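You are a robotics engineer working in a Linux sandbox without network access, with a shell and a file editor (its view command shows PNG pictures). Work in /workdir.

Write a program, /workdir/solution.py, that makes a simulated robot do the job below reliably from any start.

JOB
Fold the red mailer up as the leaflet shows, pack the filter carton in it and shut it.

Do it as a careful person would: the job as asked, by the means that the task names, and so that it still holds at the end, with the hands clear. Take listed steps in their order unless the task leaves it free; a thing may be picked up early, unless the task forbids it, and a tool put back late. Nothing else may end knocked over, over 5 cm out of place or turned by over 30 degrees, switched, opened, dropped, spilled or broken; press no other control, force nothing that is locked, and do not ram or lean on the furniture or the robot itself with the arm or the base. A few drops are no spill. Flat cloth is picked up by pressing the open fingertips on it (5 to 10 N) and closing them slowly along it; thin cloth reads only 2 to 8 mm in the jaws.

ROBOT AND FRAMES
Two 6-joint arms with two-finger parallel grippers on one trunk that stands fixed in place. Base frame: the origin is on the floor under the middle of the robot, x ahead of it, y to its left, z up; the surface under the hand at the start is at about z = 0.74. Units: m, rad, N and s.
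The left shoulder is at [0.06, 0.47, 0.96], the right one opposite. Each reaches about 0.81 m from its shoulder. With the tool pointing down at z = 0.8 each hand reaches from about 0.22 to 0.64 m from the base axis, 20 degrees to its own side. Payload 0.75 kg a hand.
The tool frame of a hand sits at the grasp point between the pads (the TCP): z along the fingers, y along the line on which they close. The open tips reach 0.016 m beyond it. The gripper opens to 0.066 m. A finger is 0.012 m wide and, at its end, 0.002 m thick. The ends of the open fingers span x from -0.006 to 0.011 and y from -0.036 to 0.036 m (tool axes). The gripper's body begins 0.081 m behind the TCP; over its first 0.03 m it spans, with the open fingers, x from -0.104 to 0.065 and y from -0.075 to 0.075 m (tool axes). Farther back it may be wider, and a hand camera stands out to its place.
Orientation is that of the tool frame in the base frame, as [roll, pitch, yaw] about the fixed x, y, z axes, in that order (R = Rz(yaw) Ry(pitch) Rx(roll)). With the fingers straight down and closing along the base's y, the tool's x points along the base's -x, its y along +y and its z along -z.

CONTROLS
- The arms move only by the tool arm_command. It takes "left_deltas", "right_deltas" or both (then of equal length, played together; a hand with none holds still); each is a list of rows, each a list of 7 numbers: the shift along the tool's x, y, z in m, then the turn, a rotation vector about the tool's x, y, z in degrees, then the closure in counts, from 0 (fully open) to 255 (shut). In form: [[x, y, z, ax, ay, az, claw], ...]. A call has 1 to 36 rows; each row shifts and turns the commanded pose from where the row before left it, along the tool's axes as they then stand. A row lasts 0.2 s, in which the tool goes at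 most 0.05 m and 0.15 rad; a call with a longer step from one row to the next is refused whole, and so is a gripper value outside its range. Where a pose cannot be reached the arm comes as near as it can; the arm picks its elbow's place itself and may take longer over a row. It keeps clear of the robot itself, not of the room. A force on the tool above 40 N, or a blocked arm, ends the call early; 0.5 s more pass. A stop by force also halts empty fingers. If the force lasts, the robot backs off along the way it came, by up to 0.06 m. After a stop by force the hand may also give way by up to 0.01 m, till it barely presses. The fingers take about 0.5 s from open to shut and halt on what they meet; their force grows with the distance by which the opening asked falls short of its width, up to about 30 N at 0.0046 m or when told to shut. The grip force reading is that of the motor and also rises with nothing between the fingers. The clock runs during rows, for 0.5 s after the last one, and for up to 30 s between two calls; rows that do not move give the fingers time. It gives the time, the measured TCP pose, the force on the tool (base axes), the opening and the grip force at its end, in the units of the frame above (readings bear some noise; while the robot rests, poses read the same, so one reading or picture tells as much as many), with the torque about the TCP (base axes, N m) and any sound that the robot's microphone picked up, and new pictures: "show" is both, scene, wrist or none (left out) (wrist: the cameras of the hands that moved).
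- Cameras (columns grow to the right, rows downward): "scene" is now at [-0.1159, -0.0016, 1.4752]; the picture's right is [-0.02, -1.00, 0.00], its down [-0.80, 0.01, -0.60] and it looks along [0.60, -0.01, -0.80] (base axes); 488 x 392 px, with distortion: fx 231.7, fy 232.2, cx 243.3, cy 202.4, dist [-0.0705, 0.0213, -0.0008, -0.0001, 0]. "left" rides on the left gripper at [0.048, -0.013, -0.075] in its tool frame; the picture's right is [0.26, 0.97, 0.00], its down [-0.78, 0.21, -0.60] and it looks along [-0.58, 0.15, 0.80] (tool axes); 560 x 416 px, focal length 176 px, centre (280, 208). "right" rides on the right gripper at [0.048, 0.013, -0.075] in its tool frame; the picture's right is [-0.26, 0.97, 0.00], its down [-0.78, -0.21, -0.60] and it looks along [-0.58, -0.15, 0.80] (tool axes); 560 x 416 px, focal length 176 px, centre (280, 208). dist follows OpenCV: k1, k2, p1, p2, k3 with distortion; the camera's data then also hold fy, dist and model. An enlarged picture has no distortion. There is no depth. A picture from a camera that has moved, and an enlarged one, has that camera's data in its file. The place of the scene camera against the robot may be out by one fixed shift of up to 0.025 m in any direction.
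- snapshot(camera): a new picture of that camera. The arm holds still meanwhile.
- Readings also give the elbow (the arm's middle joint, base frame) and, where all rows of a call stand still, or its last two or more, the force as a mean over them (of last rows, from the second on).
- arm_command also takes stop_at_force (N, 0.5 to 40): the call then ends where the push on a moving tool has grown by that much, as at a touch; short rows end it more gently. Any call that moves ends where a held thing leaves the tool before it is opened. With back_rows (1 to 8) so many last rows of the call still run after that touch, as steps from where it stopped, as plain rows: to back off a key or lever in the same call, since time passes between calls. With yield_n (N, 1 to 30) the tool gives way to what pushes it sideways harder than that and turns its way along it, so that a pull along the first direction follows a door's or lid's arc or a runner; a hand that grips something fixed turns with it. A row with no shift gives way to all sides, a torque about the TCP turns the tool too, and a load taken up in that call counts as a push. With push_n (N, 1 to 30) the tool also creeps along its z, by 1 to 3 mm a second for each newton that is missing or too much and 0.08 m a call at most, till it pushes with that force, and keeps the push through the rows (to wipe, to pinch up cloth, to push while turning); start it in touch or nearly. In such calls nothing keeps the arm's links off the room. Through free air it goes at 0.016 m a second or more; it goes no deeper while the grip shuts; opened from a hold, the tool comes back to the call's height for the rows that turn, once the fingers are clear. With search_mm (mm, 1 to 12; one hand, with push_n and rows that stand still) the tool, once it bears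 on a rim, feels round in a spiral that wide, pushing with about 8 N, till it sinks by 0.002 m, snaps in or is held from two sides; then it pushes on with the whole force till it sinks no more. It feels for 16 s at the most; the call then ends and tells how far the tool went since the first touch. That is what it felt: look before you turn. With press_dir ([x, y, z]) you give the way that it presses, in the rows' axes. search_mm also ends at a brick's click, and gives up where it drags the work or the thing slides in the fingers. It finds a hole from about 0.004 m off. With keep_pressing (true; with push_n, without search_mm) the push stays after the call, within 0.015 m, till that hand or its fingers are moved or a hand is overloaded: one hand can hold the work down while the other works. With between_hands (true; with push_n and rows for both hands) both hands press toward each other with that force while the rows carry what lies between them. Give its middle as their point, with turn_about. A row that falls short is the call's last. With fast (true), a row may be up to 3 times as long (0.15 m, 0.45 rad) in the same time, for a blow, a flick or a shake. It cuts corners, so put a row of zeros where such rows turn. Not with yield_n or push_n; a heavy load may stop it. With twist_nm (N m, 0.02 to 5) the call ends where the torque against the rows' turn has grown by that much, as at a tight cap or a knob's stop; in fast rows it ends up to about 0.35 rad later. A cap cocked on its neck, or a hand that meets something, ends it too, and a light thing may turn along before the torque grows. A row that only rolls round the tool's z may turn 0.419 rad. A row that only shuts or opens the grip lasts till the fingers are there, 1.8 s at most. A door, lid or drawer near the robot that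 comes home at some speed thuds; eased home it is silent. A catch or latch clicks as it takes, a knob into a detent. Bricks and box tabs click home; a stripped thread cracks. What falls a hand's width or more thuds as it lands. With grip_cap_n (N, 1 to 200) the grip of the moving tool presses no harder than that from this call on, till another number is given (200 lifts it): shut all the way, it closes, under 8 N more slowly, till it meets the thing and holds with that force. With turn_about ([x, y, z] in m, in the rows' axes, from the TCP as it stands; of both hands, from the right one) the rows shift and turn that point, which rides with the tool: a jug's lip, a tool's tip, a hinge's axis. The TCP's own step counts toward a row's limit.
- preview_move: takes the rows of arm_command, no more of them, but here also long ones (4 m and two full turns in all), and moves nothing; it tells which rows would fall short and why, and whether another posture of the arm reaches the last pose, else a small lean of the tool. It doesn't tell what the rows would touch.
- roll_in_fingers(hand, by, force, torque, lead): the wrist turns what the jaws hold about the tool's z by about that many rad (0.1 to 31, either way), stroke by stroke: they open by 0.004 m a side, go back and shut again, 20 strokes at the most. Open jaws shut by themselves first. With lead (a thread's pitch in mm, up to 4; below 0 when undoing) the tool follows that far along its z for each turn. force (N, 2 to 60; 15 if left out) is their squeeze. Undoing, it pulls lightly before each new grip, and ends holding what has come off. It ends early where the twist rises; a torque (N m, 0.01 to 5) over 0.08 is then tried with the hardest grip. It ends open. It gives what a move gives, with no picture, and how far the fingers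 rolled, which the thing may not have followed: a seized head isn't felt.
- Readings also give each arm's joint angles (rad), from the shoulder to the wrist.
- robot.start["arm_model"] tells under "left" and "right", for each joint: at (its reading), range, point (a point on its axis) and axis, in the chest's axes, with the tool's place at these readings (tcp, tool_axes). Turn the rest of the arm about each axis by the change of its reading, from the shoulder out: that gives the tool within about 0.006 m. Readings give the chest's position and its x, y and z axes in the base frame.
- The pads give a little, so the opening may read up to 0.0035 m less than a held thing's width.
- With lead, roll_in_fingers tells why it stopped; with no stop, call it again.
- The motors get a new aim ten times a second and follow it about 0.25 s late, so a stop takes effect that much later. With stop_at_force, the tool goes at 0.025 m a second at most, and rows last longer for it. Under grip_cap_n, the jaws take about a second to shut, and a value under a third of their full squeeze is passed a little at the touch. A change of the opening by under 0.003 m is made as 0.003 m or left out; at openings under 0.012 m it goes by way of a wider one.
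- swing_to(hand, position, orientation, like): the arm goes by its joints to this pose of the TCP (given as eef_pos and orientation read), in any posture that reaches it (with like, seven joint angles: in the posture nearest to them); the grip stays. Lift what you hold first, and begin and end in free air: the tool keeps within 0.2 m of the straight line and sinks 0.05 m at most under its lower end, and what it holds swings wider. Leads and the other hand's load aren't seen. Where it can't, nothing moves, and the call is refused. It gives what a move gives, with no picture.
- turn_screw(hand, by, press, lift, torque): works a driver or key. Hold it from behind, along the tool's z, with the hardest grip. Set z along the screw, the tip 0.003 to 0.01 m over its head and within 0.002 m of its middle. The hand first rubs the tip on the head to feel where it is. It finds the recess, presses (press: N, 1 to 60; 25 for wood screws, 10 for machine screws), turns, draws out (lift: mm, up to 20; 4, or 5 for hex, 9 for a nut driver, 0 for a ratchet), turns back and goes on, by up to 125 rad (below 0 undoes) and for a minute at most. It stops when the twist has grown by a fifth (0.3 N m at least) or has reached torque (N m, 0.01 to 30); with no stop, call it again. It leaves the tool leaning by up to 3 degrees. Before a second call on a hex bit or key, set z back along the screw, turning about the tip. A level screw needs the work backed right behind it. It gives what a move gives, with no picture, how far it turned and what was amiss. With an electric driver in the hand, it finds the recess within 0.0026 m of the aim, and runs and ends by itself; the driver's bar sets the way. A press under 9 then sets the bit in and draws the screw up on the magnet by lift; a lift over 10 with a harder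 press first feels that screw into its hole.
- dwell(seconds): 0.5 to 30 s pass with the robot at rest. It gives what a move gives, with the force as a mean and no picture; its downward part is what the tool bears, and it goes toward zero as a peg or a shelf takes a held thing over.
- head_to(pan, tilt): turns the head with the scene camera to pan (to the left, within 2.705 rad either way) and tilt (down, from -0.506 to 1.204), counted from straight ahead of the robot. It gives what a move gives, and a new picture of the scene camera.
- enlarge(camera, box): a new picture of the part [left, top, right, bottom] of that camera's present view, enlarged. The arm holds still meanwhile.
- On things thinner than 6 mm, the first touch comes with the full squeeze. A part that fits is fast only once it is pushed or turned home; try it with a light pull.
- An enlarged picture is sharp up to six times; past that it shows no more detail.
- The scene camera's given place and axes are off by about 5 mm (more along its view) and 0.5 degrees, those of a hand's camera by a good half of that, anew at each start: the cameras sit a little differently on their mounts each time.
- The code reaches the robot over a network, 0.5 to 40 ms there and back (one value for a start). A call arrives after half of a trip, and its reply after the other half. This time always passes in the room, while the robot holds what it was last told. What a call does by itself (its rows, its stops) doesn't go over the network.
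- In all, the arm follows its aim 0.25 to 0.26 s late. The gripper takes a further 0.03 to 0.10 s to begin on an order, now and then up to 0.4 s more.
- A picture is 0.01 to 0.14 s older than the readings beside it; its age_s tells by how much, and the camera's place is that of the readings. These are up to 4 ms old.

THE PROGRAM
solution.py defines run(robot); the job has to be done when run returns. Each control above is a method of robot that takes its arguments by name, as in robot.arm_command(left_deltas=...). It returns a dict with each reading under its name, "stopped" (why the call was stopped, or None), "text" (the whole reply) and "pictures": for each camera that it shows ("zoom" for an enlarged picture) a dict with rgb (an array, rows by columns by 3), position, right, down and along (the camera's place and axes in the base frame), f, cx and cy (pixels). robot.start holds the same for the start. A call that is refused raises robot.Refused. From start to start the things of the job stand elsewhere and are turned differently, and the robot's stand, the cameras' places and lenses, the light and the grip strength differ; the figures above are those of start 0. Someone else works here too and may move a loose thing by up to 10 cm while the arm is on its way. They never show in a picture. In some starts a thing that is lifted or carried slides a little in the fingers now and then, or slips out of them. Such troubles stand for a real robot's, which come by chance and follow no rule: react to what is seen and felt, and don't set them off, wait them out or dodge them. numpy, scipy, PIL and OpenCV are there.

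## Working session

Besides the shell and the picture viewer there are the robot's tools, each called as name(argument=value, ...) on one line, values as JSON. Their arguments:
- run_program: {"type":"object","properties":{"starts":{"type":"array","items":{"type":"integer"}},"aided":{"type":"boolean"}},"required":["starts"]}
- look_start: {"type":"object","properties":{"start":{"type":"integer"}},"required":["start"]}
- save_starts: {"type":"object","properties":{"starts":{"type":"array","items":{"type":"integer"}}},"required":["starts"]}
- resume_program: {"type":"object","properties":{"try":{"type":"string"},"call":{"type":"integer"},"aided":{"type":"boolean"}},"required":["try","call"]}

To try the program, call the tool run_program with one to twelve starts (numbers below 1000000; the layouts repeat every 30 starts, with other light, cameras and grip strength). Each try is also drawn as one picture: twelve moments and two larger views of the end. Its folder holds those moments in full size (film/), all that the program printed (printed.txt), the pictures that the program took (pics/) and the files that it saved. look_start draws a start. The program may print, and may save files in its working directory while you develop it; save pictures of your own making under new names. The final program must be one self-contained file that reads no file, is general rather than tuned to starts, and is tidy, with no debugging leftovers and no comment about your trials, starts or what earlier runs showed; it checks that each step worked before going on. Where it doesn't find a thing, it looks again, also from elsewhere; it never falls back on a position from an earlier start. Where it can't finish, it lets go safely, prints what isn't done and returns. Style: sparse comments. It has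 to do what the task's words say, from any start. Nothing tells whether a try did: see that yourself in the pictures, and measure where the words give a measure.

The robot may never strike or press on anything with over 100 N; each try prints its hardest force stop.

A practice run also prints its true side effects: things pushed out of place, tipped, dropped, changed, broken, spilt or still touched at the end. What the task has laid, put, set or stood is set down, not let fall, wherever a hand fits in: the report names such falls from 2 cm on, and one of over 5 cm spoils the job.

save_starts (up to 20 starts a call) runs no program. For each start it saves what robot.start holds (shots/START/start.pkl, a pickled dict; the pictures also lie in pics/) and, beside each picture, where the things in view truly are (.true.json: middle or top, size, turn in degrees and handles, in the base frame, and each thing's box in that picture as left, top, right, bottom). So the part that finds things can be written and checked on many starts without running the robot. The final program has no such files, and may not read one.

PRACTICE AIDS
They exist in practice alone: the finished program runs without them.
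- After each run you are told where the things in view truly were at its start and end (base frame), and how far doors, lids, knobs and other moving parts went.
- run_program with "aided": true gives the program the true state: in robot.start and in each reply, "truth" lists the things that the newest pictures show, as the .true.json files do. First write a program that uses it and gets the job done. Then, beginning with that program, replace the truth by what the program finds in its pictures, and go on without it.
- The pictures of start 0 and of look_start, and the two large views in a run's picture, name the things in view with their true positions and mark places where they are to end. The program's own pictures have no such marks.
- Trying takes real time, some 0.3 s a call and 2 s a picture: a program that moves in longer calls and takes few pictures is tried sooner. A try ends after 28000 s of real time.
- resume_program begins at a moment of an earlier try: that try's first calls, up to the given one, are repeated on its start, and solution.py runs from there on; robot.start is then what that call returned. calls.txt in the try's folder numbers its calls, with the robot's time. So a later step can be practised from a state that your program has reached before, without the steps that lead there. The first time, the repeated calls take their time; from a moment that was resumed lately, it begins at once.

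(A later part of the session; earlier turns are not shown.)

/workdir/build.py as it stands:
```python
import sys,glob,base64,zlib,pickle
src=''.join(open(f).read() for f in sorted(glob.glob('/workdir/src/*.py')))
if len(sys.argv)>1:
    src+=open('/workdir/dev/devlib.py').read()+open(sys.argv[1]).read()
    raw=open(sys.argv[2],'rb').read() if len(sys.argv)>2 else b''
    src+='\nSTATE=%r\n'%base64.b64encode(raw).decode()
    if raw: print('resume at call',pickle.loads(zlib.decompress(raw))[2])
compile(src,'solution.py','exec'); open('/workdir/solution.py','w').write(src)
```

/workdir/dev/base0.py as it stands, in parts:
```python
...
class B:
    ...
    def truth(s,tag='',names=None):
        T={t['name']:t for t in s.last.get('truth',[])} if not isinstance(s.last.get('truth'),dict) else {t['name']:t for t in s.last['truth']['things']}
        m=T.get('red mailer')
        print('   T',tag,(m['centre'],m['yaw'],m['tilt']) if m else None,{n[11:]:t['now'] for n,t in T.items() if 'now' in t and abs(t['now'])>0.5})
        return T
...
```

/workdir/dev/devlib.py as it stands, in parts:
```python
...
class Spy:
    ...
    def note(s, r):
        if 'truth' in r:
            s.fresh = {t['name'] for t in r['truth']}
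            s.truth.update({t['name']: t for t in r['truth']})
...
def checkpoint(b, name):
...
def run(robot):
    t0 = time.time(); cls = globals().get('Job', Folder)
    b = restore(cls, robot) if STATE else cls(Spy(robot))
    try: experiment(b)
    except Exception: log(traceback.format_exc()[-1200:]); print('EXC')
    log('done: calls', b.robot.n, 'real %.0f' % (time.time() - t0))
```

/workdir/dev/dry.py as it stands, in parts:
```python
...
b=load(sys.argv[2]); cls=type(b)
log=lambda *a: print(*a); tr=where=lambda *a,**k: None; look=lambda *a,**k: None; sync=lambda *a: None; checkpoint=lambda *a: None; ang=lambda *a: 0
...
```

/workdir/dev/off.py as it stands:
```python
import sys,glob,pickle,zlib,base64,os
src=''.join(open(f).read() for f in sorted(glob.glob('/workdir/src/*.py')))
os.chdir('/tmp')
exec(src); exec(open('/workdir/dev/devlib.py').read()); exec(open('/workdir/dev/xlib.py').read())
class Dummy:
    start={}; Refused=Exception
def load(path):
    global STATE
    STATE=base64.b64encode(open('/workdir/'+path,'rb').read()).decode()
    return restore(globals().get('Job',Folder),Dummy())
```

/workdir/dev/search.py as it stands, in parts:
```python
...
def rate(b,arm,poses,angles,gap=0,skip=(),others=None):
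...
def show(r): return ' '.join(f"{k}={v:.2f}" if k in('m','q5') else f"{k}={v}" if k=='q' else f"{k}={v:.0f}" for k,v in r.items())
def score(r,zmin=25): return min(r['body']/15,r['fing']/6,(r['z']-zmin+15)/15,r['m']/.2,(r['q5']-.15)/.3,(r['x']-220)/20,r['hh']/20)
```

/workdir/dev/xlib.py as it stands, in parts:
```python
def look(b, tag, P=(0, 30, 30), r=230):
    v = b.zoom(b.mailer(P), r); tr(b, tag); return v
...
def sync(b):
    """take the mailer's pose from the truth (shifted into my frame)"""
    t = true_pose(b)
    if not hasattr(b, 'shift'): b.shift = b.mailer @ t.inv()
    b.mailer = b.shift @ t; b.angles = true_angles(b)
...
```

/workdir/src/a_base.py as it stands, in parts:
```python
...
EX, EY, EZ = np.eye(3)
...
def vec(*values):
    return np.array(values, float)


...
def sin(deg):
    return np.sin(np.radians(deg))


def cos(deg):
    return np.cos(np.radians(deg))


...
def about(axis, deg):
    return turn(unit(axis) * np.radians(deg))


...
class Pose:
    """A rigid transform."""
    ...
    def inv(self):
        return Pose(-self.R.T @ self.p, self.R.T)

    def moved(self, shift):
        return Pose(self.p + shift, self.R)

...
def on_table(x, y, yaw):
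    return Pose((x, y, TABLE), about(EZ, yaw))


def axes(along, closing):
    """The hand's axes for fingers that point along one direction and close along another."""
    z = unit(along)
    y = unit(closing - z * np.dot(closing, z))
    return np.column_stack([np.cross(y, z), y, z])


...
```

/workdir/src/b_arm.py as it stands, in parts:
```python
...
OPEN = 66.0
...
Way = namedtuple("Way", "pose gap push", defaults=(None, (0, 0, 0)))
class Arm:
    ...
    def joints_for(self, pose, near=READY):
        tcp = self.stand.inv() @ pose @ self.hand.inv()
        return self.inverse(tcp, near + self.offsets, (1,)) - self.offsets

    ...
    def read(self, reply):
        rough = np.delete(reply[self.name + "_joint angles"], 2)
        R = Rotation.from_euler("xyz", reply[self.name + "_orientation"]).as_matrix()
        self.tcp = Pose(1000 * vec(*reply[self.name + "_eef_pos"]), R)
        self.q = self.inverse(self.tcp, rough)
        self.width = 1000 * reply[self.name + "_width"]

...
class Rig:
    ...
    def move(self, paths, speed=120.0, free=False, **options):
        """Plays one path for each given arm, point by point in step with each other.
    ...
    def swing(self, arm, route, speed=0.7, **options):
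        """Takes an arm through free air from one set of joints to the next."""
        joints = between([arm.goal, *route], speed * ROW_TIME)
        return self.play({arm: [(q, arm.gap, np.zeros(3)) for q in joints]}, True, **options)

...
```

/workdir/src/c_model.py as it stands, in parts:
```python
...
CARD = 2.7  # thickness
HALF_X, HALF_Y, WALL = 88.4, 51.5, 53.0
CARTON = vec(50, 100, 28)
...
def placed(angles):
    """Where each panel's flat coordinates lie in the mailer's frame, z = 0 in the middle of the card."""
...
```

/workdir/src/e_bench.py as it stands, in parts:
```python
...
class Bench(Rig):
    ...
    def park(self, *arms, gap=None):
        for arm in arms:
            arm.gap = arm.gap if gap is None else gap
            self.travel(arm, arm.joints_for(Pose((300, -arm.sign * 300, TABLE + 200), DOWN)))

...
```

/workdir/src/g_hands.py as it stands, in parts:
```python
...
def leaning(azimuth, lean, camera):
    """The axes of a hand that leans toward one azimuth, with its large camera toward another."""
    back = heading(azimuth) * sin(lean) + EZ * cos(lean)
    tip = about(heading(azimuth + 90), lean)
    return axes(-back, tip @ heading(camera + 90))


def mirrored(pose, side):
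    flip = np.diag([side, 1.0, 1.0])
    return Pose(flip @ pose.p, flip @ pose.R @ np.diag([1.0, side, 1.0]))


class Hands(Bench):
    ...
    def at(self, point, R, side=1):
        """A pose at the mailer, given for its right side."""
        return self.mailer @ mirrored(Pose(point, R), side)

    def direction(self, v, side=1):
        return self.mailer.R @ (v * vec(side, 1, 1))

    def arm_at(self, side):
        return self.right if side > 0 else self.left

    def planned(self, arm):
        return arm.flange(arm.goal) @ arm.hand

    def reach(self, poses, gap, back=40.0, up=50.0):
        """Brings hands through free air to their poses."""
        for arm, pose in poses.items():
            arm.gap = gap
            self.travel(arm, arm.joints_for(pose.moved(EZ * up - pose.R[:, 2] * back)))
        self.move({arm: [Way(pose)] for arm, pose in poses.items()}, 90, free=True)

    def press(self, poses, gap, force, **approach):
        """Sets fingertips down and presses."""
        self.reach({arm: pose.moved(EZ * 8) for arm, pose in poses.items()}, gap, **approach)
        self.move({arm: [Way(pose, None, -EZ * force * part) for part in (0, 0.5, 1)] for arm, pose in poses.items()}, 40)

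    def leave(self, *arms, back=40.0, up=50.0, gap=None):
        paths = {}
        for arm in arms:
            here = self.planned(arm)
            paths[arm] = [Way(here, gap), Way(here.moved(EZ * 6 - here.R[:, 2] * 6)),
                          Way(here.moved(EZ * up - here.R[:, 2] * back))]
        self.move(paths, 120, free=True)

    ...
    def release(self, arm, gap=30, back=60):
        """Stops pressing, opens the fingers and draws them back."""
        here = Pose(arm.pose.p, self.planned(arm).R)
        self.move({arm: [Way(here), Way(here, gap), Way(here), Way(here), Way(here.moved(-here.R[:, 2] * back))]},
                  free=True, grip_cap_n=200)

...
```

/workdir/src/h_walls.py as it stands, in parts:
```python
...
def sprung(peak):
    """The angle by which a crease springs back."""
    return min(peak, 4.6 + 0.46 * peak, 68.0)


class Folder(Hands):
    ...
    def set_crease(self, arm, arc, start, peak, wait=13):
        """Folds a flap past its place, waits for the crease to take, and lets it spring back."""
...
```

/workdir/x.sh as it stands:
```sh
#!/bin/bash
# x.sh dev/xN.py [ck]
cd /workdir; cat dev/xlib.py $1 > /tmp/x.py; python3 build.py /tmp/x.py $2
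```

```bash
cd /workdir
cat > src/i_lid.py <<'EOF'


# ---------------------------------------------------------------- packing and shutting

class Packer(Folder):
    def pack(self, carton, depth=13.0, tilt=14.0):
        """Puts the carton in, leaning the hand away from the upright lid."""
        arm = self.right
        edge = self.mailer @ Pose((0, -19, CARD), about(EX, tilt))
        target = edge @ Pose((0, CARTON[0] / 2, 0), about(EZ, 90))
        options = []
        for half, camera in np.ndindex(2, 2):
            grip = Pose((0, 0, CARTON[2] - depth), leaning(0, 0, 90 + 180 * camera))
            take = carton @ Pose(R=about(EZ, 180 * half)) @ grip
            q = [arm.joints_for(pose) for pose in (take, target @ grip)]
            options.append((min(0.6, *map(arm.margin, q)) - 0.1 * abs(q[0][5] - q[1][5]), take, target @ grip))
        _, take, put = max(options, key=lambda option: option[0])
        self.reach({arm: take}, OPEN, back=45, up=0)
        self.move({arm: [Way(take, 0)] * 6}, grip_cap_n=20)
        self.note("took", arm)
        over = put.moved(-put.R[:, 2] * 68)
        beside = over.moved(self.direction(EX * 170))
        self.move({arm: [Way(take.moved(EZ * 25))]}, 60, free=True)
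        self.swing(arm, [arm.joints_for(Pose((*take.p[:2], beside.p[2]), beside.R)), arm.joints_for(beside)])
        self.move({arm: [Way(over)]}, 120, free=True)
        self.note("over", arm)
        self.move({arm: [Way(put.moved(-put.R[:, 2] * 10))]}, 60, free=True)
        self.move({arm: [Way(put, None, -2 * EZ)]}, 25)
        self.note("down", arm)
        self.move({arm: [Way(put, 57), Way(put), Way(put), Way(put), Way(over)]}, 60, grip_cap_n=200)
        self.move({arm: [Way(over.moved(self.direction(vec(60, -20, 30))))]}, free=True)

    def hold_carton(self, side):
        """The hand of one side presses the carton, and so the mailer, down."""
        pose = self.at((25, 0, CARD + CARTON[2]), leaning(-40, 25, -90), side)
        self.press({self.arm_at(side): pose}, 0, 12, back=60, up=10)

    def fold_tuck(self, peak, side=1):
        """Takes the tuck flap by its side and rolls it over toward the front."""
        arm = self.arm_at(side)
        grip = mirrored(Pose((54, 204.3 + 22, 0), axes(vec(-cos(15), -sin(15), 0), EZ * self.flip)), side)

        def way(angle, gap=0):
            return Way(self.mailer @ placed({**self.angles, "tuck": angle})["tuck"] @ grip, gap)

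        start = self.angles["tuck"]
        self.reach({arm: way(start).pose}, 40, back=50, up=0)
        self.move({arm: [way(start)] * 5}, grip_cap_n=200)
        self.note("tuck held", arm)
        for angles in np.array_split(np.linspace(start, peak, 12), 3):
            self.move({arm: [way(angle) for angle in angles]}, 90)
            self.note("tuck", arm)
        self.take(self.robot.dwell(seconds=10))
        self.move({arm: [way(angle) for angle in np.linspace(peak, peak - 52, 5)]}, 90)
        self.note("tuck back", arm)
        self.release(arm, 30, 50)

    def fold_wing(self, side, peak, radius=33.0, height=108.0):
        """Sweeps a wing of the upright lid in."""
        arm = self.arm_at(side)

        def arc(angle):
            lid = np.interp(angle, (0, 30, 70, 140), (0, 10, 5, -8))
            hinge = vec(77, HALF_Y + 1 - (height - WALL) * sin(lid), height)
            azimuth = np.interp(angle, (0, 140), (10, -22))
            R = leaning(azimuth, np.interp(angle, (0, 140), (55, 58)), azimuth - 90)
            along, normal = vec(cos(angle), -sin(angle), 0), vec(sin(angle), cos(angle), 0)
            tip = hinge + along * radius + normal * (CARD / 2 + 5 * abs(R[:, 0] @ normal) + 2 * abs(R[:, 1] @ normal))
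            return Way(self.at(tip, R, side), 0, self.direction(-0.04 * sprung(max(angle, 0)) * normal, side))

        self.reach({arm: arc(-25).pose}, 0, back=40, up=0)
        self.set_crease(arm, arc, -10, peak)
        self.leave(arm, back=50, up=0)
EOF
sed -i "s/globals().get('Job', Folder)/globals().get('Job', Packer)/" dev/devlib.py; sed -i "s/globals().get('Job',Folder)/globals().get('Job',Packer)/" dev/off.py
cat >> dev/xlib.py <<'EOF'
def true_carton(b):
    c = b.robot.truth['filter carton']; return b.shift @ on_table(1000 * c['centre'][0], 1000 * c['centre'][1], c['yaw'])
EOF
cat > dev/x2.py <<'EOF'
def experiment(b):
    L, R = b.left, b.right
    b.flip = 1
    b.pack(true_carton(b)); b.park(R); look(b, 'packed', r=160); sync(b); log(b.mailer.inv()(true_carton(b).p), b.robot.truth['filter carton']); checkpoint(b, 'packed')
    b.hold_carton(-1)
    b.fold_tuck(135); b.angles['tuck'] = 80
    b.fold_wing(1, 145); b.angles['wing', 1] = 85
    b.leave(L, back=70, up=10); b.park(L, R); look(b, 'wing', r=160)
EOF
python3 dev/dry.py dev/x2.py runs/049_start19/ck_side1.pkl
```

```text
reach/travel           n=16 hh=448 | r m=0.29 dq=0.14 z=141 x=999 body=170Rwing fing=183Rwing q=[-0.   0.8  2.8]
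pack/reach             n=3 hh=506 | r m=0.29 dq=0.05 z=96 x=332 body=171Rwing fing=198Router q=[-0.   0.6  2.8]
experiment/pack        n=6 hh=515 | r m=0.29 dq=0.00 z=96 x=354 body=171Rwing fing=208Rwing q=[-0.   0.6  2.8]
experiment/pack        n=3 hh=508 | r m=0.29 dq=0.03 z=104 x=357 body=171Rwing fing=208Rwing q=[-0.   0.7  2.8]
experiment/pack        n=9 hh=339 | r m=0.41 dq=0.12 z=130 x=373 body=66tuck fing=67Rwing q=[-0.3  0.8  2.5]
experiment/pack        n=8 hh=184 | r m=0.35 dq=0.15 z=162 x=999 body=6tuck fing=35Rinner q=[-0.3  1.2  2.6]
experiment/pack        n=5 hh=191 | r m=0.24 dq=0.02 z=106 x=387 body=3lid fing=26front q=[-0.3  1.1  2.6]
experiment/pack        n=2 hh=200 | r m=0.21 dq=0.01 z=96 x=382 body=1lid fing=20floor q=[-0.3  1.1  2.6]
experiment/pack        n=10 hh=184 | r m=0.21 dq=0.02 z=96 x=350 body=1lid fing=0front q=[-0.3  1.2  2.6]
experiment/pack        n=3 hh=196 | r m=0.41 dq=0.16 z=172 x=999 body=17tuck fing=25tuck q=[-0.3  1.1  2.6]
park/travel            n=15 hh=237 | r m=0.55 dq=0.14 z=200 x=999 body=46tuck fing=36tuck q=[-0.   1.2  0.6]
[344.5 -32.    0. ] {'name': 'filter carton', 'centre': [0.377, -0.326, 0.754], 'size': [0.05, 0.1, 0.028], 'yaw': 134.0, 'tilt': 0, 'foot_top_z': [0.74, 0.768]}
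reach/travel           n=20 hh=254 | l m=0.36 dq=0.14 z=155 x=999 body=20tuck fing=52tuck q=[-0.1  0.5 -2.2]
press/reach            n=4 hh=255 | l m=0.25 dq=0.05 z=90 x=387 body=13Lwing fing=25Linner q=[-0.1  0.4 -2.2]
hold_carton/press      n=3 hh=265 | l m=0.23 dq=0.02 z=82 x=381 body=13Lwing fing=19Linner q=[-0.1  0.4 -2.1]
reach/travel           n=23 hh=100 | r m=0.48 dq=0.14 z=144 x=999 body=76Rwing fing=32tuck q=[ 1.7  1.1 -2.6]
fold_tuck/reach        n=3 hh=57 | r m=0.48 dq=0.04 z=132 x=999 body=26Rwing fing=19tuck q=[ 1.7  1.  -2.6]
experiment/fold_tuck   n=5 hh=73 | r m=0.49 dq=0.00 z=132 x=999 body=26Rwing fing=-1tuck q=[ 1.7  1.  -2.6]
experiment/fold_tuck   n=7 hh=61 | r m=-0.33!! dq=0.14 z=117 x=999 body=25Rwing fing=-1tuck q=[ 2.   1.  -3.4]
experiment/fold_tuck   n=8 hh=53 | r m=-1.33!! dq=0.14 z=78 x=999 body=21Rwing fing=3tuck q=[ 2.3  1.2 -4.4]
experiment/fold_tuck   n=8 hh=53 | r m=-2.10!! dq=0.11 z=22 x=327 body=17Rwing fing=-1Rwing q=[ 2.3  1.4 -5.2]
experiment/fold_tuck   n=9 hh=53 | r m=-2.10!! dq=0.13 z=22 x=327 body=17Rwing fing=-1Rwing q=[ 2.3  1.1 -4.2]
fold_tuck/release      n=7 hh=52 | r m=-1.20!! dq=0.05 z=83 x=999 body=22Rwing fing=7tuck q=[ 2.2  1.2 -4.3]
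reach/travel           n=50 hh=79 | r m=-1.06!! dq=0.14 z=82 x=999 body=57Rwing fing=3Rwing q=[1.1 1.1 2.7]
fold_wing/reach        n=3 hh=124 | r m=0.33 dq=0.02 z=102 x=999 body=72Rwing fing=9Rwing q=[1.1 1.1 2.7]
fold_wing/set_crease   n=16 hh=61 | r m=0.34 dq=0.08 z=96 x=999 body=23Rwing fing=-0Rwing q=[1.9 0.5 2.4]
fold_wing/set_crease   n=4 hh=59 | r m=0.31 dq=0.02 z=96 x=999 body=19Rwing fing=9lid q=[1.9 0.5 2.4]
fold_wing/set_crease   n=8 hh=59 | r m=0.31 dq=0.07 z=96 x=999 body=19Rwing fing=9lid q=[1.5 0.7 2.5]
fold_wing/leave        n=4 hh=90 | r m=0.52 dq=0.05 z=99 x=999 body=46Rwing fing=24Rwing q=[1.4 0.8 2.5]
experiment/leave       n=5 hh=121 | l m=0.23 dq=0.07 z=82 x=381 body=-1tuck fing=19Linner q=[-0.1  0.5 -2.2]
park/travel            n=20 hh=182 | l m=0.39 dq=0.14 z=167 x=999 body=40tuck fing=22tuck q=[-0.   1.2  0.6]
park/travel            n=14 hh=380 | r m=0.66 dq=0.14 z=135 x=999 body=121lid fing=53Rwing q=[-0.   1.2  0.6]
```

```bash
cd /workdir; sed -i 's/b.flip = 1/b.flip = -1/' dev/x2.py; sed -i 's/leaning(-40, 25, -90)/leaning(-30, 50, -120)/' src/i_lid.py; python3 dev/dry.py dev/x2.py runs/049_start19/ck_side1.pkl | tail -22;  ./x.sh dev/x2.py runs/049_start19/ck_side1.pkl
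```

```text
park/travel            n=15 hh=237 | r m=0.55 dq=0.14 z=200 x=999 body=46tuck fing=36tuck q=[-0.   1.2  0.6]
[344.5 -32.    0. ] {'name': 'filter carton', 'centre': [0.377, -0.326, 0.754], 'size': [0.05, 0.1, 0.028], 'yaw': 134.0, 'tilt': 0, 'foot_top_z': [0.74, 0.768]}
reach/travel           n=19 hh=290 | l m=0.13 dq=0.14 z=92 x=999 body=51Lwing fing=32Ltop q=[2.6 0.3 1.9]
press/reach            n=4 hh=304 | l m=0.14 dq=0.06 z=44 x=313 body=19Lwing fing=-1Ltop q=[2.7 0.3 1.8]
hold_carton/press      n=3 hh=308 | l m=0.17 dq=0.02 z=36 x=310 body=18Ltop fing=-1Linner q=[2.7 0.3 1.8]
reach/travel           n=13 hh=148 | r m=0.68 dq=0.13 z=106 x=999 body=92Rwing fing=36tuck q=[1.7 1.1 0.5]
fold_tuck/reach        n=3 hh=109 | r m=0.59 dq=0.04 z=94 x=999 body=43Rwing fing=19tuck q=[1.8 1.  0.6]
experiment/fold_tuck   n=5 hh=119 | r m=0.59 dq=0.00 z=94 x=999 body=43Rwing fing=-1tuck q=[1.8 1.  0.6]
experiment/fold_tuck   n=7 hh=111 | r m=0.59 dq=0.14 z=93 x=999 body=41Rwing fing=-1tuck q=[ 2.1  1.  -0.3]
experiment/fold_tuck   n=8 hh=107 | r m=0.50 dq=0.13 z=78 x=999 body=37Rwing fing=2tuck q=[ 2.3  1.2 -1.2]
experiment/fold_tuck   n=8 hh=107 | r m=0.33 dq=0.10 z=47 x=401 body=27Rwing fing=-1Rwing q=[ 2.3  1.4 -2. ]
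experiment/fold_tuck   n=9 hh=107 | r m=0.33 dq=0.13 z=47 x=401 body=27Rwing fing=-1Rwing q=[ 2.3  1.1 -1.1]
fold_tuck/release      n=7 hh=106 | r m=0.53 dq=0.05 z=82 x=999 body=37Rwing fing=6tuck q=[ 2.2  1.2 -1.1]
reach/travel           n=32 hh=149 | r m=0.33 dq=0.14 z=116 x=999 body=72Rwing fing=24Rwing q=[1.1 1.1 2.7]
fold_wing/reach        n=3 hh=164 | r m=0.33 dq=0.02 z=102 x=999 body=72Rwing fing=9Rwing q=[1.1 1.1 2.7]
fold_wing/set_crease   n=16 hh=108 | r m=0.34 dq=0.08 z=96 x=999 body=23Rwing fing=-0Rwing q=[1.9 0.5 2.4]
fold_wing/set_crease   n=4 hh=107 | r m=0.31 dq=0.02 z=96 x=999 body=19Rwing fing=9lid q=[1.9 0.5 2.4]
fold_wing/set_crease   n=8 hh=107 | r m=0.31 dq=0.07 z=96 x=999 body=19Rwing fing=9lid q=[1.5 0.7 2.5]
fold_wing/leave        n=4 hh=135 | r m=0.52 dq=0.05 z=99 x=999 body=46Rwing fing=24Rwing q=[1.4 0.8 2.5]
experiment/leave       n=5 hh=173 | l m=0.15 dq=0.08 z=36 x=310 body=9tuck fing=-1Linner q=[2.7 0.3 1.9]
park/travel            n=20 hh=185 | l m=0.19 dq=0.13 z=101 x=999 body=61Lwing fing=45tuck q=[-0.   1.2  0.6]
park/travel            n=14 hh=380 | r m=0.66 dq=0.14 z=135 x=999 body=121lid fing=53Rwing q=[-0.   1.2  0.6]
resume at call 255
```

```bash
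cd /workdir; sed -i 's/leaning(-30, 50, -120)/leaning(-50, 27, -90)/' src/i_lid.py; cat >> src/i_lid.py <<'EOF'

    def leave_carton(self, side):
        arm = self.arm_at(side)
        here = self.planned(arm)
        self.move({arm: [Way(here.moved(self.direction(vec(*shift), side)))
                         for shift in ((0, 0, 0), (2, -3, 8), (12, -35, 40), (40, -60, 60))]}, free=True)
EOF
sed -i 's/b.leave(L, back=70, up=10)/b.leave_carton(-1)/' dev/x2.py; python3 dev/dry.py dev/x2.py runs/049_start19/ck_side1.pkl | grep " l m";  ./x.sh dev/x2.py runs/049_start19/ck_side1.pkl
```

```text
reach/travel           n=19 hh=249 | l m=0.34 dq=0.13 z=145 x=999 body=32tuck fing=52front q=[-0.3  0.5 -1.9]
press/reach            n=4 hh=250 | l m=0.24 dq=0.05 z=81 x=385 body=20lid fing=22front q=[-0.4  0.4 -1.9]
hold_carton/press      n=3 hh=262 | l m=0.22 dq=0.02 z=73 x=378 body=20lid fing=16front q=[-0.4  0.4 -1.9]
xperiment/leave_carton n=6 hh=119 | l m=0.22 dq=0.08 z=73 x=378 body=-1tuck fing=16front q=[-0.4  0.4 -1.8]
park/travel            n=17 hh=202 | l m=0.30 dq=0.14 z=147 x=999 body=55tuck fing=41Linner q=[-0.   1.2  0.6]
resume at call 255
```

resume_program(try="049_start19", call=255, aided=true)

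```text
start 19: the program ran to its end; ended at 713 s after 35 calls; force stops 0; side effects: none; picture: runs/050_start19/film.png
truly, at the start (base frame, m): red mailer middle [0.371, -0.014, 0.741], turned -3.0 degrees; filter carton middle [0.377, -0.326, 0.754], turned 134.0 degrees; red mailer inside top [0.372, -0.01, 0.743], turned -3.0 degrees; red mailer back wall middle [0.375, 0.065, 0.741], turned to -0.0 degrees (shut 90.0, open 0.0); red mailer lid middle [0.379, 0.141, 0.741], turned to -0.0 degrees (shut 90.0, open 0.0); red mailer left back ear middle [0.268, 0.068, 0.741], turned to 0.0 degrees (shut 90.0, open 0.0); red mailer left lid wing middle [0.283, 0.146, 0.741], turned to 0.0 degrees (shut 90.0, open 0.0); red mailer left outer wall middle [0.257, -0.008, 0.741], turned to -0.0 degrees (shut 90.0, open 0.0); red mailer right back ear middle [0.482, 0.058, 0.741], turned to 0.0 degrees (shut 90.0, open 0.0); red mailer right lid wing middle [0.475, 0.137, 0.741], turned to 0.0 degrees (shut 90.0, open 0.0); red mailer tuck flap middle [0.383, 0.213, 0.741], turned to -0.0 degrees (shut 90.0, open 0.0); red mailer left wall top middle [0.227, -0.006, 0.741], turned to -0.0 degrees (shut 90.0, open 0.0); red mailer right outer wall middle [0.486, -0.019, 0.741], turned to -0.0 degrees (shut 90.0, open 0.0); red mailer front wall middle [0.368, -0.091, 0.741], turned to 0.0 degrees (shut 90.0, open 0.0); red mailer left inner wall middle [0.198, -0.005, 0.741], turned to -0.0 degrees (shut 90.0, open 0.0); red mailer left front ear middle [0.26, -0.085, 0.741], turned to -0.0 degrees (shut 90.0, open 0.0)
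truly, at the end (base frame, m): red mailer middle [0.393, 0.023, 0.741], turned -92.0 degrees; filter carton middle [0.401, 0.025, 0.757], turned 179.0 degrees; red mailer inside top [0.397, 0.023, 0.743], turned -92.0 degrees; hair towel middle [0.376, 0.426, 0.763], its own corners [[0.356, 0.417, 0.745], [0.482, 0.329, 0.748], [0.467, 0.51, 0.745], [0.265, 0.562, 0.745]], 33% lying open; red mailer left lid wing middle [0.449, 0.117, 0.845], turned to 3.4 degrees (shut 90.0, open 0.0); red mailer left wall top middle [0.395, 0.108, 0.795], turned to 82.5 degrees (shut 90.0, open 0.0); red mailer left front ear middle [0.366, 0.109, 0.767], turned to 89.4 degrees (shut 90.0, open 0.0); red mailer right lid wing middle [0.426, -0.055, 0.846], turned to 90.1 degrees (shut 90.0, open 0.0); red mailer left outer wall middle [0.396, 0.111, 0.768], turned to 89.5 degrees (shut 90.0, open 0.0); red mailer right wall top middle [0.39, -0.063, 0.795], turned to 81.1 degrees (shut 90.0, open 0.0); red mailer left inner wall middle [0.395, 0.104, 0.77], turned to 96.7 degrees (shut 90.0, open 0.0); red mailer right front ear middle [0.361, -0.062, 0.767], turned to 89.4 degrees (shut 90.0, open 0.0); red mailer left back ear middle [0.425, 0.107, 0.767], turned to 89.4 degrees (shut 90.0, open 0.0); red mailer right outer wall middle [0.39, -0.066, 0.768], turned to 89.5 degrees (shut 90.0, open 0.0); red mailer right inner wall middle [0.39, -0.059, 0.77], turned to 98.0 degrees (shut 90.0, open 0.0); red mailer right back ear middle [0.42, -0.063, 0.767], turned to 89.4 degrees (shut 90.0, open 0.0)
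truly, parts that move: red mailer back wall turns from 90 (shut) to 0 (open) degrees: -0 at the start, -0 to 89.5 on the way, 89.1 at the end; red mailer lid turns from 90 (shut) to 0 (open) degrees: -0 at the start, -5.1 to 1.5 on the way, -1.2 at the end; red mailer left back ear turns from 90 (shut) to 0 (open) degrees: 0 at the start, 0 to 92 on the way, 89.4 at the end; red mailer left lid wing turns from 90 (shut) to 0 (open) degrees: 0 at the start, 0 to 3.6 on the way, 3.4 at the end; red mailer left outer wall turns from 90 (shut) to 0 (open) degrees: -0 at the start, -0 to 90.4 on the way, 89.5 at the end; red mailer right back ear turns from 90 (shut) to 0 (open) degrees: 0 at the start, 0 to 89.8 on the way, 89.4 at the end; red mailer right lid wing turns from 90 (shut) to 0 (open) degrees: 0 at the start, -18.1 to 151.1 on the way, 90.1 at the end; red mailer tuck flap turns from 90 (shut) to 0 (open) degrees: -0 at the start, -0 to 134.6 on the way, 80.1 at the end
```

```bash
cd /workdir; cat $(ls -d runs/* | tail -1)/log.txt | cut -c1-200
```

```text
[258] took r [345.4 -32.5  13.6] err[ 0.9 -0.5 -1.4] F[ 0.5 -0.5  2.7] w49.0 | d[-0. -0.] -0 z1 t0 back=89 Rtop=81 Rinner=98
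[261] over r [  0.9 -14.2  91. ] err[0.9 0.7 1.7] F[ 8.2 -4.3 -0.7] w49.0 | d[-0. -0.] -0 z1 t0 
[263] down r [-2.   4.4 23. ] err[-2.   2.8 -0.3] F[ 8.3 -5.7  3.9] w49.0 | d[-0. -0.] -0 z1 t0 lid=-2
[267] packed | box [399.  19. 741.] -89.0 0  front=89? back=89? lid=-1? tuck=15? Lfear=89 Lbear=89 Louter=90 Ltop=82 Linner=97 Lwing=4 Rfear=89 Rbear=89 Router=90 Rtop=81 Rinner=98
[-1.9  8.   0. ] {'name': 'filter carton', 'centre': [0.407, 0.021, 0.757], 'size': [0.05, 0.1, 0.028], 'yaw': -178.0, 'tilt': 0, 'foot_top_z': [0.743, 0.771]}
== checkpoint packed at call 267, t=628.2
[273] tuck held r [ 53.9  51.2 175.7] err[-0.1 -0.9  0.1] F[ 5.2 -4.6  1.9] w1.7 | d[0. 0.] -0 z1 t0 
[274] tuck r [ 53.7  42.5 170.2] err[-0.3  1.4  0.6] F[3.9 0.2 1.2] w2.0 | d[0. 0.] -0 z1 t0 tuck=46
[275] tuck r [ 54.   36.2 155.5] err[-0.   1.5  1. ] F[ 6.5 -6.5  4.3] w2.0 | d[0. 0.] -0 z1 t0 tuck=90
[276] tuck r [ 54.   41.4 140.6] err[0.  0.9 1.4] F[ 4.1 -5.   4.4] w1.7 | d[0. 0.] -0 z1 t0 tuck=134 Rwing=-18
[278] tuck back r [ 53.8  36.  157.8] err[-0.2  1.   0.1] F[-2.5  4.  -0.7] w1.7 | d[0. 0.] 1 z1 t0 tuck=83 Rwing=-7
[283] peak r [ 52.   38.2 109.8] err[-0.8  1.   1.8] F[ 6.  -4.4  1.8] w0.0 | d[0. 0.] 1 z1 t0 lid=-5 tuck=80 Rwing=147
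[284] dwelt r [ 50.6  39.4 110.1] err[-2.3  2.3  2.1] F[ 1.8 -2.4  1.2] w0.0 | d[0. 0.] 1 z1 t0 Rwing=151
[285] released r [ 92.5  18.6 106.8] err[-0.   0.4 -1.2] F[ 3.2 -4.6  1.5] w0.0 | d[0. 0.] 1 z1 t0 lid=-1 Rwing=90
[290] wing | box [393.  23. 741.] -92.0 0  front=90? back=89? lid=-1? tuck=80? Lfear=89 Lbear=89 Louter=90 Ltop=82 Linner=97 Lwing=3 Rfear=89 Rbear=89 Router=90 Rtop=81 Rinner=98 Rwing=90
done: calls 290 real 177
```

```bash
cd /workdir
python3 - <<'EOF'
s=open('src/i_lid.py').read()
s=s.replace("EZ * self.flip","-EZ").replace("        self.take(self.robot.dwell(seconds=10))\n","")
s=s.replace("((0, 0, 0), (2, -3, 8), (12, -35, 40), (40, -60, 60))","((0, 0, 0), (1, -2, 6), (8, -22, 22), (30, -62, 48), (60, -75, 70))")
s+='''
    def tuck_in(self):
        """Braces the back wall with one hand, and with the other guides the tuck flap in behind the front wall."""
        def way(lid, tuck, force, off=0.0):
            frame = placed({**self.angles, "lid": lid, "tuck": tuck})["tuck"]
            slant = np.interp(lid + tuck, (60, 180), (0, 1))
            R = leaning(-50 * slant, 25 + 33 * slant, 0)
            normal = frame.R[:, 2]
            off += CARD / 2 + 5 * abs(R[:, 0] @ normal) + 2 * abs(R[:, 1] @ normal)
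            return Way(self.at(frame((0, 204.3 + 22, -off)), R), 0, self.direction(force * normal))

        brace = self.at((0, HALF_Y + 6, 46), leaning(30, 52, 60), -1)
        self.reach({self.left: brace.moved(self.direction(EY * 8))}, 0, back=40, up=0)
        self.move({self.left: [Way(brace)]}, 30)
        self.note("braced", self.left)
        tuck = self.angles["tuck"]
        self.reach({self.right: way(0, tuck, 0, 8).pose}, 0, back=40, up=0)
        for stage in ((3, tuck + 8, 1), (10, 85, 2), (22, 100, 3), (36, 110, 4), (48, 113, 4), (58, 114, 4), (66, 113, 4), (73, 106, 3)):
            self.move({self.right: [way(*stage)], self.left: [Way(brace, None, self.direction(-0.8 * stage[2] * EY))]}, 50)
            self.note("tuck %s" % (stage,), self.right)
        self.move({self.right: [way(73, 100, 0, 12)], self.left: [Way(brace)]}, 50)
        self.note("off", self.right)

    def press_lid(self):
        arm = self.right

        def way(lid, force, off=0.0):
            frame = placed({**self.angles, "lid": lid})["lid"]
            return Way(self.at(frame((0, 190, -CARD / 2 - 2 - off)), leaning(0, 25, 0)), 0, -force * EZ)

        self.move({arm: [Way(self.planned(arm).moved(self.direction(vec(0, -10, 55)))), way(60, 0, 5)]}, free=True)
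        self.note("above", arm)
        for stage in ((70, 1), (80, 2), (88, 3), (92, 4)):
            self.move({arm: [way(*stage)]}, 40)
            self.note("lid %s" % (stage,), arm)
        self.take(self.robot.dwell(seconds=15))
        self.note("dwelt", arm)
        self.move({arm: [way(92, 0), way(88, 0, 25)]}, 30)
        self.note("off", arm)
'''
open('src/i_lid.py','w').write(s)
EOF
cat > dev/x2.py <<'EOF'
def experiment(b):
    L, R = b.left, b.right
    b.hold_carton(-1)
    b.fold_tuck(112); b.angles['tuck'] = 56
    b.fold_wing(1, 142); b.angles['wing', 1] = 87
    b.leave_carton(-1); b.note('left', L); b.park(L, R)
    b.hold_carton(1)
    b.fold_wing(-1, 142); b.angles['wing', -1] = 87
    b.leave_carton(1); b.park(L, R); look(b, 'wings', r=160); sync(b); checkpoint(b, 'wings')
    b.tuck_in(); b.angles.update(lid=70, tuck=103)
    b.press_lid(); b.angles.update(lid=90, tuck=90)
    b.leave(L); b.park(L, R); look(b, 'shut', r=160)
    b.robot.dwell(seconds=10); look(b, 'shut', r=160)
EOF
python3 dev/dry.py dev/x2.py runs/050_start19/ck_packed.pkl | cut -c1-230
```

```text
reach/travel           n=18 hh=249 | l m=0.33 dq=0.14 z=145 x=999 body=34tuck fing=52front q=[-0.3  0.5 -1.9]
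press/reach            n=4 hh=250 | l m=0.23 dq=0.05 z=81 x=381 body=23lid fing=22front q=[-0.4  0.4 -1.9]
hold_carton/press      n=3 hh=262 | l m=0.21 dq=0.02 z=73 x=374 body=23lid fing=17front q=[-0.4  0.4 -1.9]
reach/travel           n=13 hh=102 | r m=0.67 dq=0.13 z=106 x=999 body=92Rwing fing=36tuck q=[1.7 1.1 0.6]
fold_tuck/reach        n=3 hh=65 | r m=0.59 dq=0.04 z=94 x=999 body=43Rwing fing=19tuck q=[1.7 1.  0.6]
experiment/fold_tuck   n=5 hh=82 | r m=0.59 dq=0.00 z=94 x=999 body=43Rwing fing=-1tuck q=[1.7 1.  0.6]
experiment/fold_tuck   n=7 hh=71 | r m=0.59 dq=0.11 z=93 x=999 body=41Rwing fing=-1tuck q=[ 2.   1.  -0.1]
experiment/fold_tuck   n=8 hh=61 | r m=0.56 dq=0.11 z=87 x=999 body=38Rwing fing=0tuck q=[ 2.2  1.1 -0.9]
experiment/fold_tuck   n=8 hh=59 | r m=0.43 dq=0.09 z=58 x=417 body=31Rwing fing=2Rwing q=[ 2.3  1.3 -1.6]
experiment/fold_tuck   n=9 hh=59 | r m=0.43 dq=0.15 z=58 x=417 body=31Rwing fing=2Rwing q=[ 2.1  1.  -0.5]
fold_tuck/release      n=7 hh=56 | r m=0.60 dq=0.05 z=101 x=999 body=40Rwing fing=-1tuck q=[ 2.1  1.1 -0.5]
reach/travel           n=28 hh=110 | r m=0.34 dq=0.14 z=125 x=999 body=87Rwing fing=22Rwing q=[1.1 1.1 2.7]
fold_wing/reach        n=3 hh=127 | r m=0.34 dq=0.02 z=102 x=999 body=71Rwing fing=6Rwing q=[1.1 1.1 2.7]
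fold_wing/set_crease   n=16 hh=62 | r m=0.35 dq=0.07 z=96 x=999 body=25Rwing fing=-1Rwing q=[1.9 0.5 2.4]
fold_wing/set_crease   n=4 hh=60 | r m=0.31 dq=0.02 z=96 x=999 body=21Rwing fing=12lid q=[2.  0.5 2.3]
fold_wing/set_crease   n=8 hh=60 | r m=0.31 dq=0.07 z=96 x=999 body=21Rwing fing=12lid q=[1.5 0.7 2.5]
fold_wing/leave        n=4 hh=88 | r m=0.53 dq=0.05 z=99 x=999 body=46Rwing fing=27Rwing q=[1.4 0.8 2.5]
xperiment/leave_carton n=9 hh=119 | l m=0.21 dq=0.07 z=73 x=365 body=14tuck fing=11front q=[-0.5  0.4 -1.7]
park/travel            n=17 hh=226 | l m=0.29 dq=0.14 z=156 x=999 body=79tuck fing=54Louter q=[-0.   1.2  0.6]
park/travel            n=14 hh=380 | r m=0.66 dq=0.14 z=135 x=999 body=119tuck fing=55Rwing q=[-0.   1.2  0.6]
reach/travel           n=19 hh=232 | r m=0.44 dq=0.14 z=145 x=999 body=20tuck fing=23Rwing q=[-0.3  0.6 -2. ]
press/reach            n=4 hh=232 | r m=0.36 dq=0.05 z=81 x=382 body=-1Rwing fing=15Rwing q=[-0.3  0.5 -2. ]
hold_carton/press      n=3 hh=246 | r m=0.34 dq=0.02 z=73 x=375 body=-1Rwing fing=17front q=[-0.3  0.5 -2. ]
reach/travel           n=19 hh=150 | l m=0.44 dq=0.13 z=125 x=999 body=107Lwing fing=24Lwing q=[1.1 1.1 2.6]
fold_wing/reach        n=3 hh=127 | l m=0.44 dq=0.02 z=102 x=999 body=72Lwing fing=8Lwing q=[1.2 1.  2.6]
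fold_wing/set_crease   n=16 hh=62 | l m=0.36 dq=0.07 z=96 x=999 body=24Lwing fing=-1Lwing q=[2.1 0.5 2.2]
fold_wing/set_crease   n=4 hh=60 | l m=0.33 dq=0.02 z=96 x=999 body=20Lwing fing=12lid q=[2.1 0.5 2.2]
fold_wing/set_crease   n=8 hh=60 | l m=0.33 dq=0.08 z=96 x=999 body=20Lwing fing=12lid q=[1.6 0.7 2.4]
fold_wing/leave        n=4 hh=88 | l m=0.56 dq=0.05 z=99 x=999 body=46Lwing fing=25Lwing q=[1.5 0.8 2.4]
xperiment/leave_carton n=9 hh=119 | r m=0.33 dq=0.07 z=73 x=365 body=-1Rwing fing=11front q=[-0.4  0.5 -1.8]
park/travel            n=14 hh=193 | l m=0.65 dq=0.13 z=135 x=999 body=115tuck fing=53Lwing q=[-0.   1.2  0.6]
park/travel            n=18 hh=279 | r m=0.37 dq=0.14 z=155 x=999 body=80tuck fing=54Router q=[-0.   1.2  0.6]
reach/travel           n=9 hh=339 | l m=0.16 dq=0.14 z=48 x=578 body=4lid fing=-1lid q=[0.9 1.3 0.7]
tuck_in/reach          n=3 hh=333 | l m=0.11!! dq=0.02 z=24 x=466 body=-1Lwing fing=7lid q=[1.  1.3 0.7]
experiment/tuck_in     n=2 hh=329 | l m=0.12 dq=0.03 z=24 x=458 body=-1lid fing=-1lid q=[1.  1.2 0.7]
reach/travel           n=12 hh=78 | r m=0.50 dq=0.14 z=255 x=999 body=107tuck fing=35tuck q=[0.3 1.3 2.2]
tuck_in/reach          n=3 hh=40 | r m=0.43 dq=0.02 z=219 x=999 body=67tuck fing=6tuck q=[0.3 1.2 2.2]
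experiment/tuck_in     n=2 hh=40 | r m=0.47 dq=0.10 z=204 x=999 body=56tuck fing=-1tuck q=[0.3 1.1 2.2] | l m=0.14 dq=0.00 z=24 x=458 body=-1Lwing fing=-1lid q=[1.  1.2 0.7]
experiment/tuck_in     n=2 hh=45 | r m=0.55 dq=0.19 z=173 x=999 body=43tuck fing=-1tuck q=[0.4 0.7 2.1] | l m=0.14 dq=0.00 z=24 x=458 body=-1Lwing fing=-1lid q=[1.  1.2 0.7]
experiment/tuck_in     n=3 hh=54 | r m=0.19 dq=0.12 z=141 x=999 body=37tuck fing=-0tuck q=[0.4 0.3 2. ] | l m=0.14 dq=0.00 z=24 x=458 body=-1Lwing fing=-1lid q=[1.  1.2 0.7]
experiment/tuck_in     n=3 hh=67 | r m=-0.71!! dq=1.54!! z=110 x=999 body=36tuck fing=23tuck q=[-1.3  0.   3.8] | l m=0.14 dq=0.00 z=24 x=458 body=-1Lwing fing=-1lid q=[1.  1.2 0.7]
experiment/tuck_in     n=3 hh=79 | r m=-1.75!! dq=0.83!! z=87 x=999 body=39tuck fing=46Rwing q=[-2.3  0.2  4.8] | l m=0.14 dq=0.00 z=24 x=458 body=-1Lwing fing=-1lid q=[1.  1.2 0.7]
experiment/tuck_in     n=2 hh=91 | r m=-1.76!! dq=0.08 z=68 x=999 body=53tuck fing=30front q=[-2.3  0.4  4.8] | l m=0.14 dq=0.00 z=24 x=458 body=-1Lwing fing=-1lid q=[1.  1.2 0.7]
experiment/tuck_in     n=2 hh=96 | r m=-1.76!! dq=0.05 z=54 x=311 body=52Router fing=17front q=[-2.3  0.5  4.8] | l m=0.14 dq=0.00 z=24 x=458 body=-1Lwing fing=-1lid q=[1.  1.2 0.7]
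experiment/tuck_in     n=2 hh=97 | r m=-1.80!! dq=0.02 z=43 x=241 body=48Router fing=5front q=[-2.3  0.5  4.9] | l m=0.14 dq=0.00 z=24 x=458 body=-1Lwing fing=-1lid q=[1.  1.2 0.7]
experiment/tuck_in     n=2 hh=106 | r m=-1.84!! dq=0.02 z=44 x=234 body=53Router fing=9front q=[-2.4  0.5  4.9] | l m=0.14 dq=0.00 z=24 x=458 body=-1Lwing fing=-1lid q=[1.  1.2 0.7]
experiment/press_lid   n=10 hh=64 | r m=-1.76!! dq=0.87!! z=65 x=999 body=66lid fing=18lid q=[0.3 0.9 2.2]
experiment/press_lid   n=3 hh=60 | r m=0.53 dq=0.02 z=131 x=999 body=61lid fing=-1lid q=[0.3 0.8 2.2]
experiment/press_lid   n=2 hh=54 | r m=0.52 dq=0.02 z=116 x=999 body=48lid fing=-1lid q=[0.4 0.8 2.2]
experiment/press_lid   n=2 hh=51 | r m=0.50 dq=0.01 z=105 x=999 body=38lid fing=-1tuck q=[0.4 0.7 2.2]
experiment/press_lid   n=1 hh=50 | r m=0.49 dq=0.01 z=99 x=368 body=33lid fing=-1tuck q=[0.4 0.7 2.2]
experiment/press_lid   n=7 hh=50 | r m=0.49 dq=0.01 z=99 x=368 body=33lid fing=-1lid q=[0.3 0.8 2.2]
experiment/leave       n=5 hh=61 | l m=0.14 dq=0.04 z=24 x=458 body=32Louter fing=-1back q=[0.9 1.3 0.8]
park/travel            n=9 hh=75 | l m=0.40 dq=0.13 z=129 x=999 body=131Louter fing=77lid q=[-0.   1.2  0.6]
park/travel            n=12 hh=238 | r m=0.61 dq=0.13 z=148 x=999 body=113Rtop fing=42lid q=[-0.   1.2  0.6]
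```

```bash
cd /workdir; cat > /tmp/s1.py <<'EOF'
exec(open('/workdir/dev/search.py').read())
b=load('runs/050_start19/ck_packed.pkl'); b.mailer=on_table(405,10,-90); L,R=b.left,b.right
A={**b.angles,'tuck':56,('wing',1):88,('wing',-1):0,'lid':0}
import itertools
print('holder'); out=[]
for x,y,az,lean,cam in itertools.product((0,15),(-8,0),(-90,-70,-50),(20,28,35),(-150,-120,-90,-60,-30,0,180)):
    ps=[b.at((x,y,30.7),leaning(az,lean,cam))]; ps.append(ps[0].moved(-ps[0].R[:,2]*40))
    r=rate(b,R,ps,A); out.append((min(score(r),rate(b,L,[b.at((x,y,30.7),leaning(az,lean,cam),-1)],{**A,('wing',1):0,'tuck':15})['m']/.2),(x,y,az,lean,cam),show(r)))
for o in sorted(out,reverse=True)[:5]: print(o)
print('brace'); out=[]
A={**A,('wing',-1):88}
for z,az,lean,cam in itertools.product((42,48),(15,25,35,45),(35,45,55,65),(-150,-120,-90,-60,-30,0,30,60,90,120,150,180)):
    ps=[b.at((0,58,z),leaning(az,lean,cam),-1)]
    r=rate(b,L,ps,A,skip=('back',)); out.append((min(r['body']/15,(r['fing']+2)/6,r['m']/.2,r['z']/25),(z,az,lean,cam),show(r)))
for o in sorted(out,reverse=True)[:6]: print(o)
print('pusher'); out=[]
st=((0,56),(10,85),(22,100),(36,110),(48,113),(58,114),(66,113),(73,106))
for az,l0,l1,cam in itertools.product((-120,-105,-90,-75,-15,0),(-10,5),(30,38,48,60),(-90,-45,0,45,90,135,180,-135)):
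    ps=[];an=[]
    for lid,t in st:
        An={**A,'lid':lid,'tuck':t}; fr=placed(An)['tuck']; Q=leaning(az,np.interp(lid+t,(60,175),(l0,l1)),cam); n=fr.R[:,2]
        ps.append(b.at(fr((0,226,-(CARD/2+5*abs(Q[:,0]@n)+2*abs(Q[:,1]@n)))),Q)); an.append(An)
    r=rate(b,R,ps,an,skip=('tuck',)); out.append((min(score(r),r['fing']/5),(az,l0,l1,cam),show(r)))
for o in sorted(out,reverse=True)[:8]: print(o)
EOF
python3 /tmp/s1.py
```

```text
holder
(np.float64(1.5028939570073856), (0, -8, -90, 28, -90), 'body=29 fing=9 z=66 x=362 m=0.30 q5=0.97 hh=99 q=[-0.6  1.  -1.8]')
(np.float64(1.498909874717965), (15, -8, -90, 28, -90), 'body=29 fing=9 z=66 x=362 m=0.35 q5=0.92 hh=99 q=[-0.6  1.  -1.7]')
(np.float64(1.459584722365805), (15, 0, -90, 28, -90), 'body=22 fing=14 z=66 x=370 m=0.34 q5=0.93 hh=99 q=[-0.6  1.  -1.8]')
(np.float64(1.4378590998767775), (0, 0, -90, 28, -90), 'body=22 fing=14 z=66 x=370 m=0.29 q5=0.98 hh=99 q=[-0.6  1.  -1.8]')
(np.float64(1.333818963793438), (15, -8, -70, 28, -90), 'body=21 fing=8 z=65 x=362 m=0.44 q5=0.67 hh=99 q=[-0.6  0.7 -1.7]')
brace
(np.float64(0.17274736605572596), (42, 35, 55, -60), 'body=3 fing=1 z=35 x=458 m=0.06 q5=1.35 hh=99 q=[1.  1.3 2.8]')
(np.float64(0.1702547841620876), (48, 35, 55, -60), 'body=3 fing=1 z=41 x=458 m=0.07 q5=1.35 hh=99 q=[1.  1.4 2.8]')
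(np.float64(0.1448873808622727), (48, 35, 55, 30), 'body=2 fing=2 z=14 x=460 m=0.05 q5=1.36 hh=99 q=[1.  1.4 1.3]')
(np.float64(0.14435545578197254), (42, 35, 55, 30), 'body=2 fing=2 z=8 x=460 m=0.03 q5=1.36 hh=99 q=[1.  1.4 1.3]')
(np.float64(0.12512606152374428), (42, 25, 65, -150), 'body=2 fing=-1 z=18 x=439 m=0.11 q5=1.24 hh=99 q=[ 1.2  1.2 -2.2]')
(np.float64(0.11227052506234196), (42, 15, 65, -90), 'body=2 fing=-1 z=12 x=447 m=0.22 q5=1.05 hh=99 q=[1.4 1.1 2.8]')
pusher
(np.float64(-0.08605490761487977), (0, 5, 60, 180), 'body=5 fing=-0 z=51 x=333 m=-0.02 q5=0.62 hh=99 q=[ 1.8  0.7 -2.4]')
(np.float64(-0.08605490761487977), (0, 5, 60, 0), 'body=18 fing=-0 z=19 x=337 m=-0.02 q5=0.61 hh=99 q=[1.8 0.7 0.7]')
(np.float64(-0.08605490761487977), (0, 5, 48, 90), 'body=24 fing=-0 z=73 x=999 m=-0.02 q5=0.55 hh=99 q=[ 1.4  0.5 -0.4]')
(np.float64(-0.08605490761487977), (0, 5, 48, -135), 'body=9 fing=-0 z=72 x=999 m=-0.02 q5=0.53 hh=99 q=[ 1.4  0.5 -2.7]')
(np.float64(-0.08605490761487977), (0, 5, 38, 135), 'body=20 fing=0 z=90 x=999 m=-0.02 q5=0.55 hh=99 q=[ 0.9  0.6 -0.6]')
(np.float64(-0.08605490761487977), (0, 5, 38, 45), 'body=32 fing=-0 z=84 x=999 m=-0.02 q5=0.54 hh=99 q=[0.9 0.5 0.9]')
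(np.float64(-0.08605490761487977), (0, 5, 38, -90), 'body=30 fing=-0 z=94 x=999 m=-0.02 q5=0.53 hh=99 q=[ 0.8  0.5 -3. ]')
(np.float64(-0.08605490761487977), (0, 5, 38, -135), 'body=15 fing=0 z=90 x=999 m=-0.02 q5=0.54 hh=99 q=[ 0.8  0.5 -2.2]')
```

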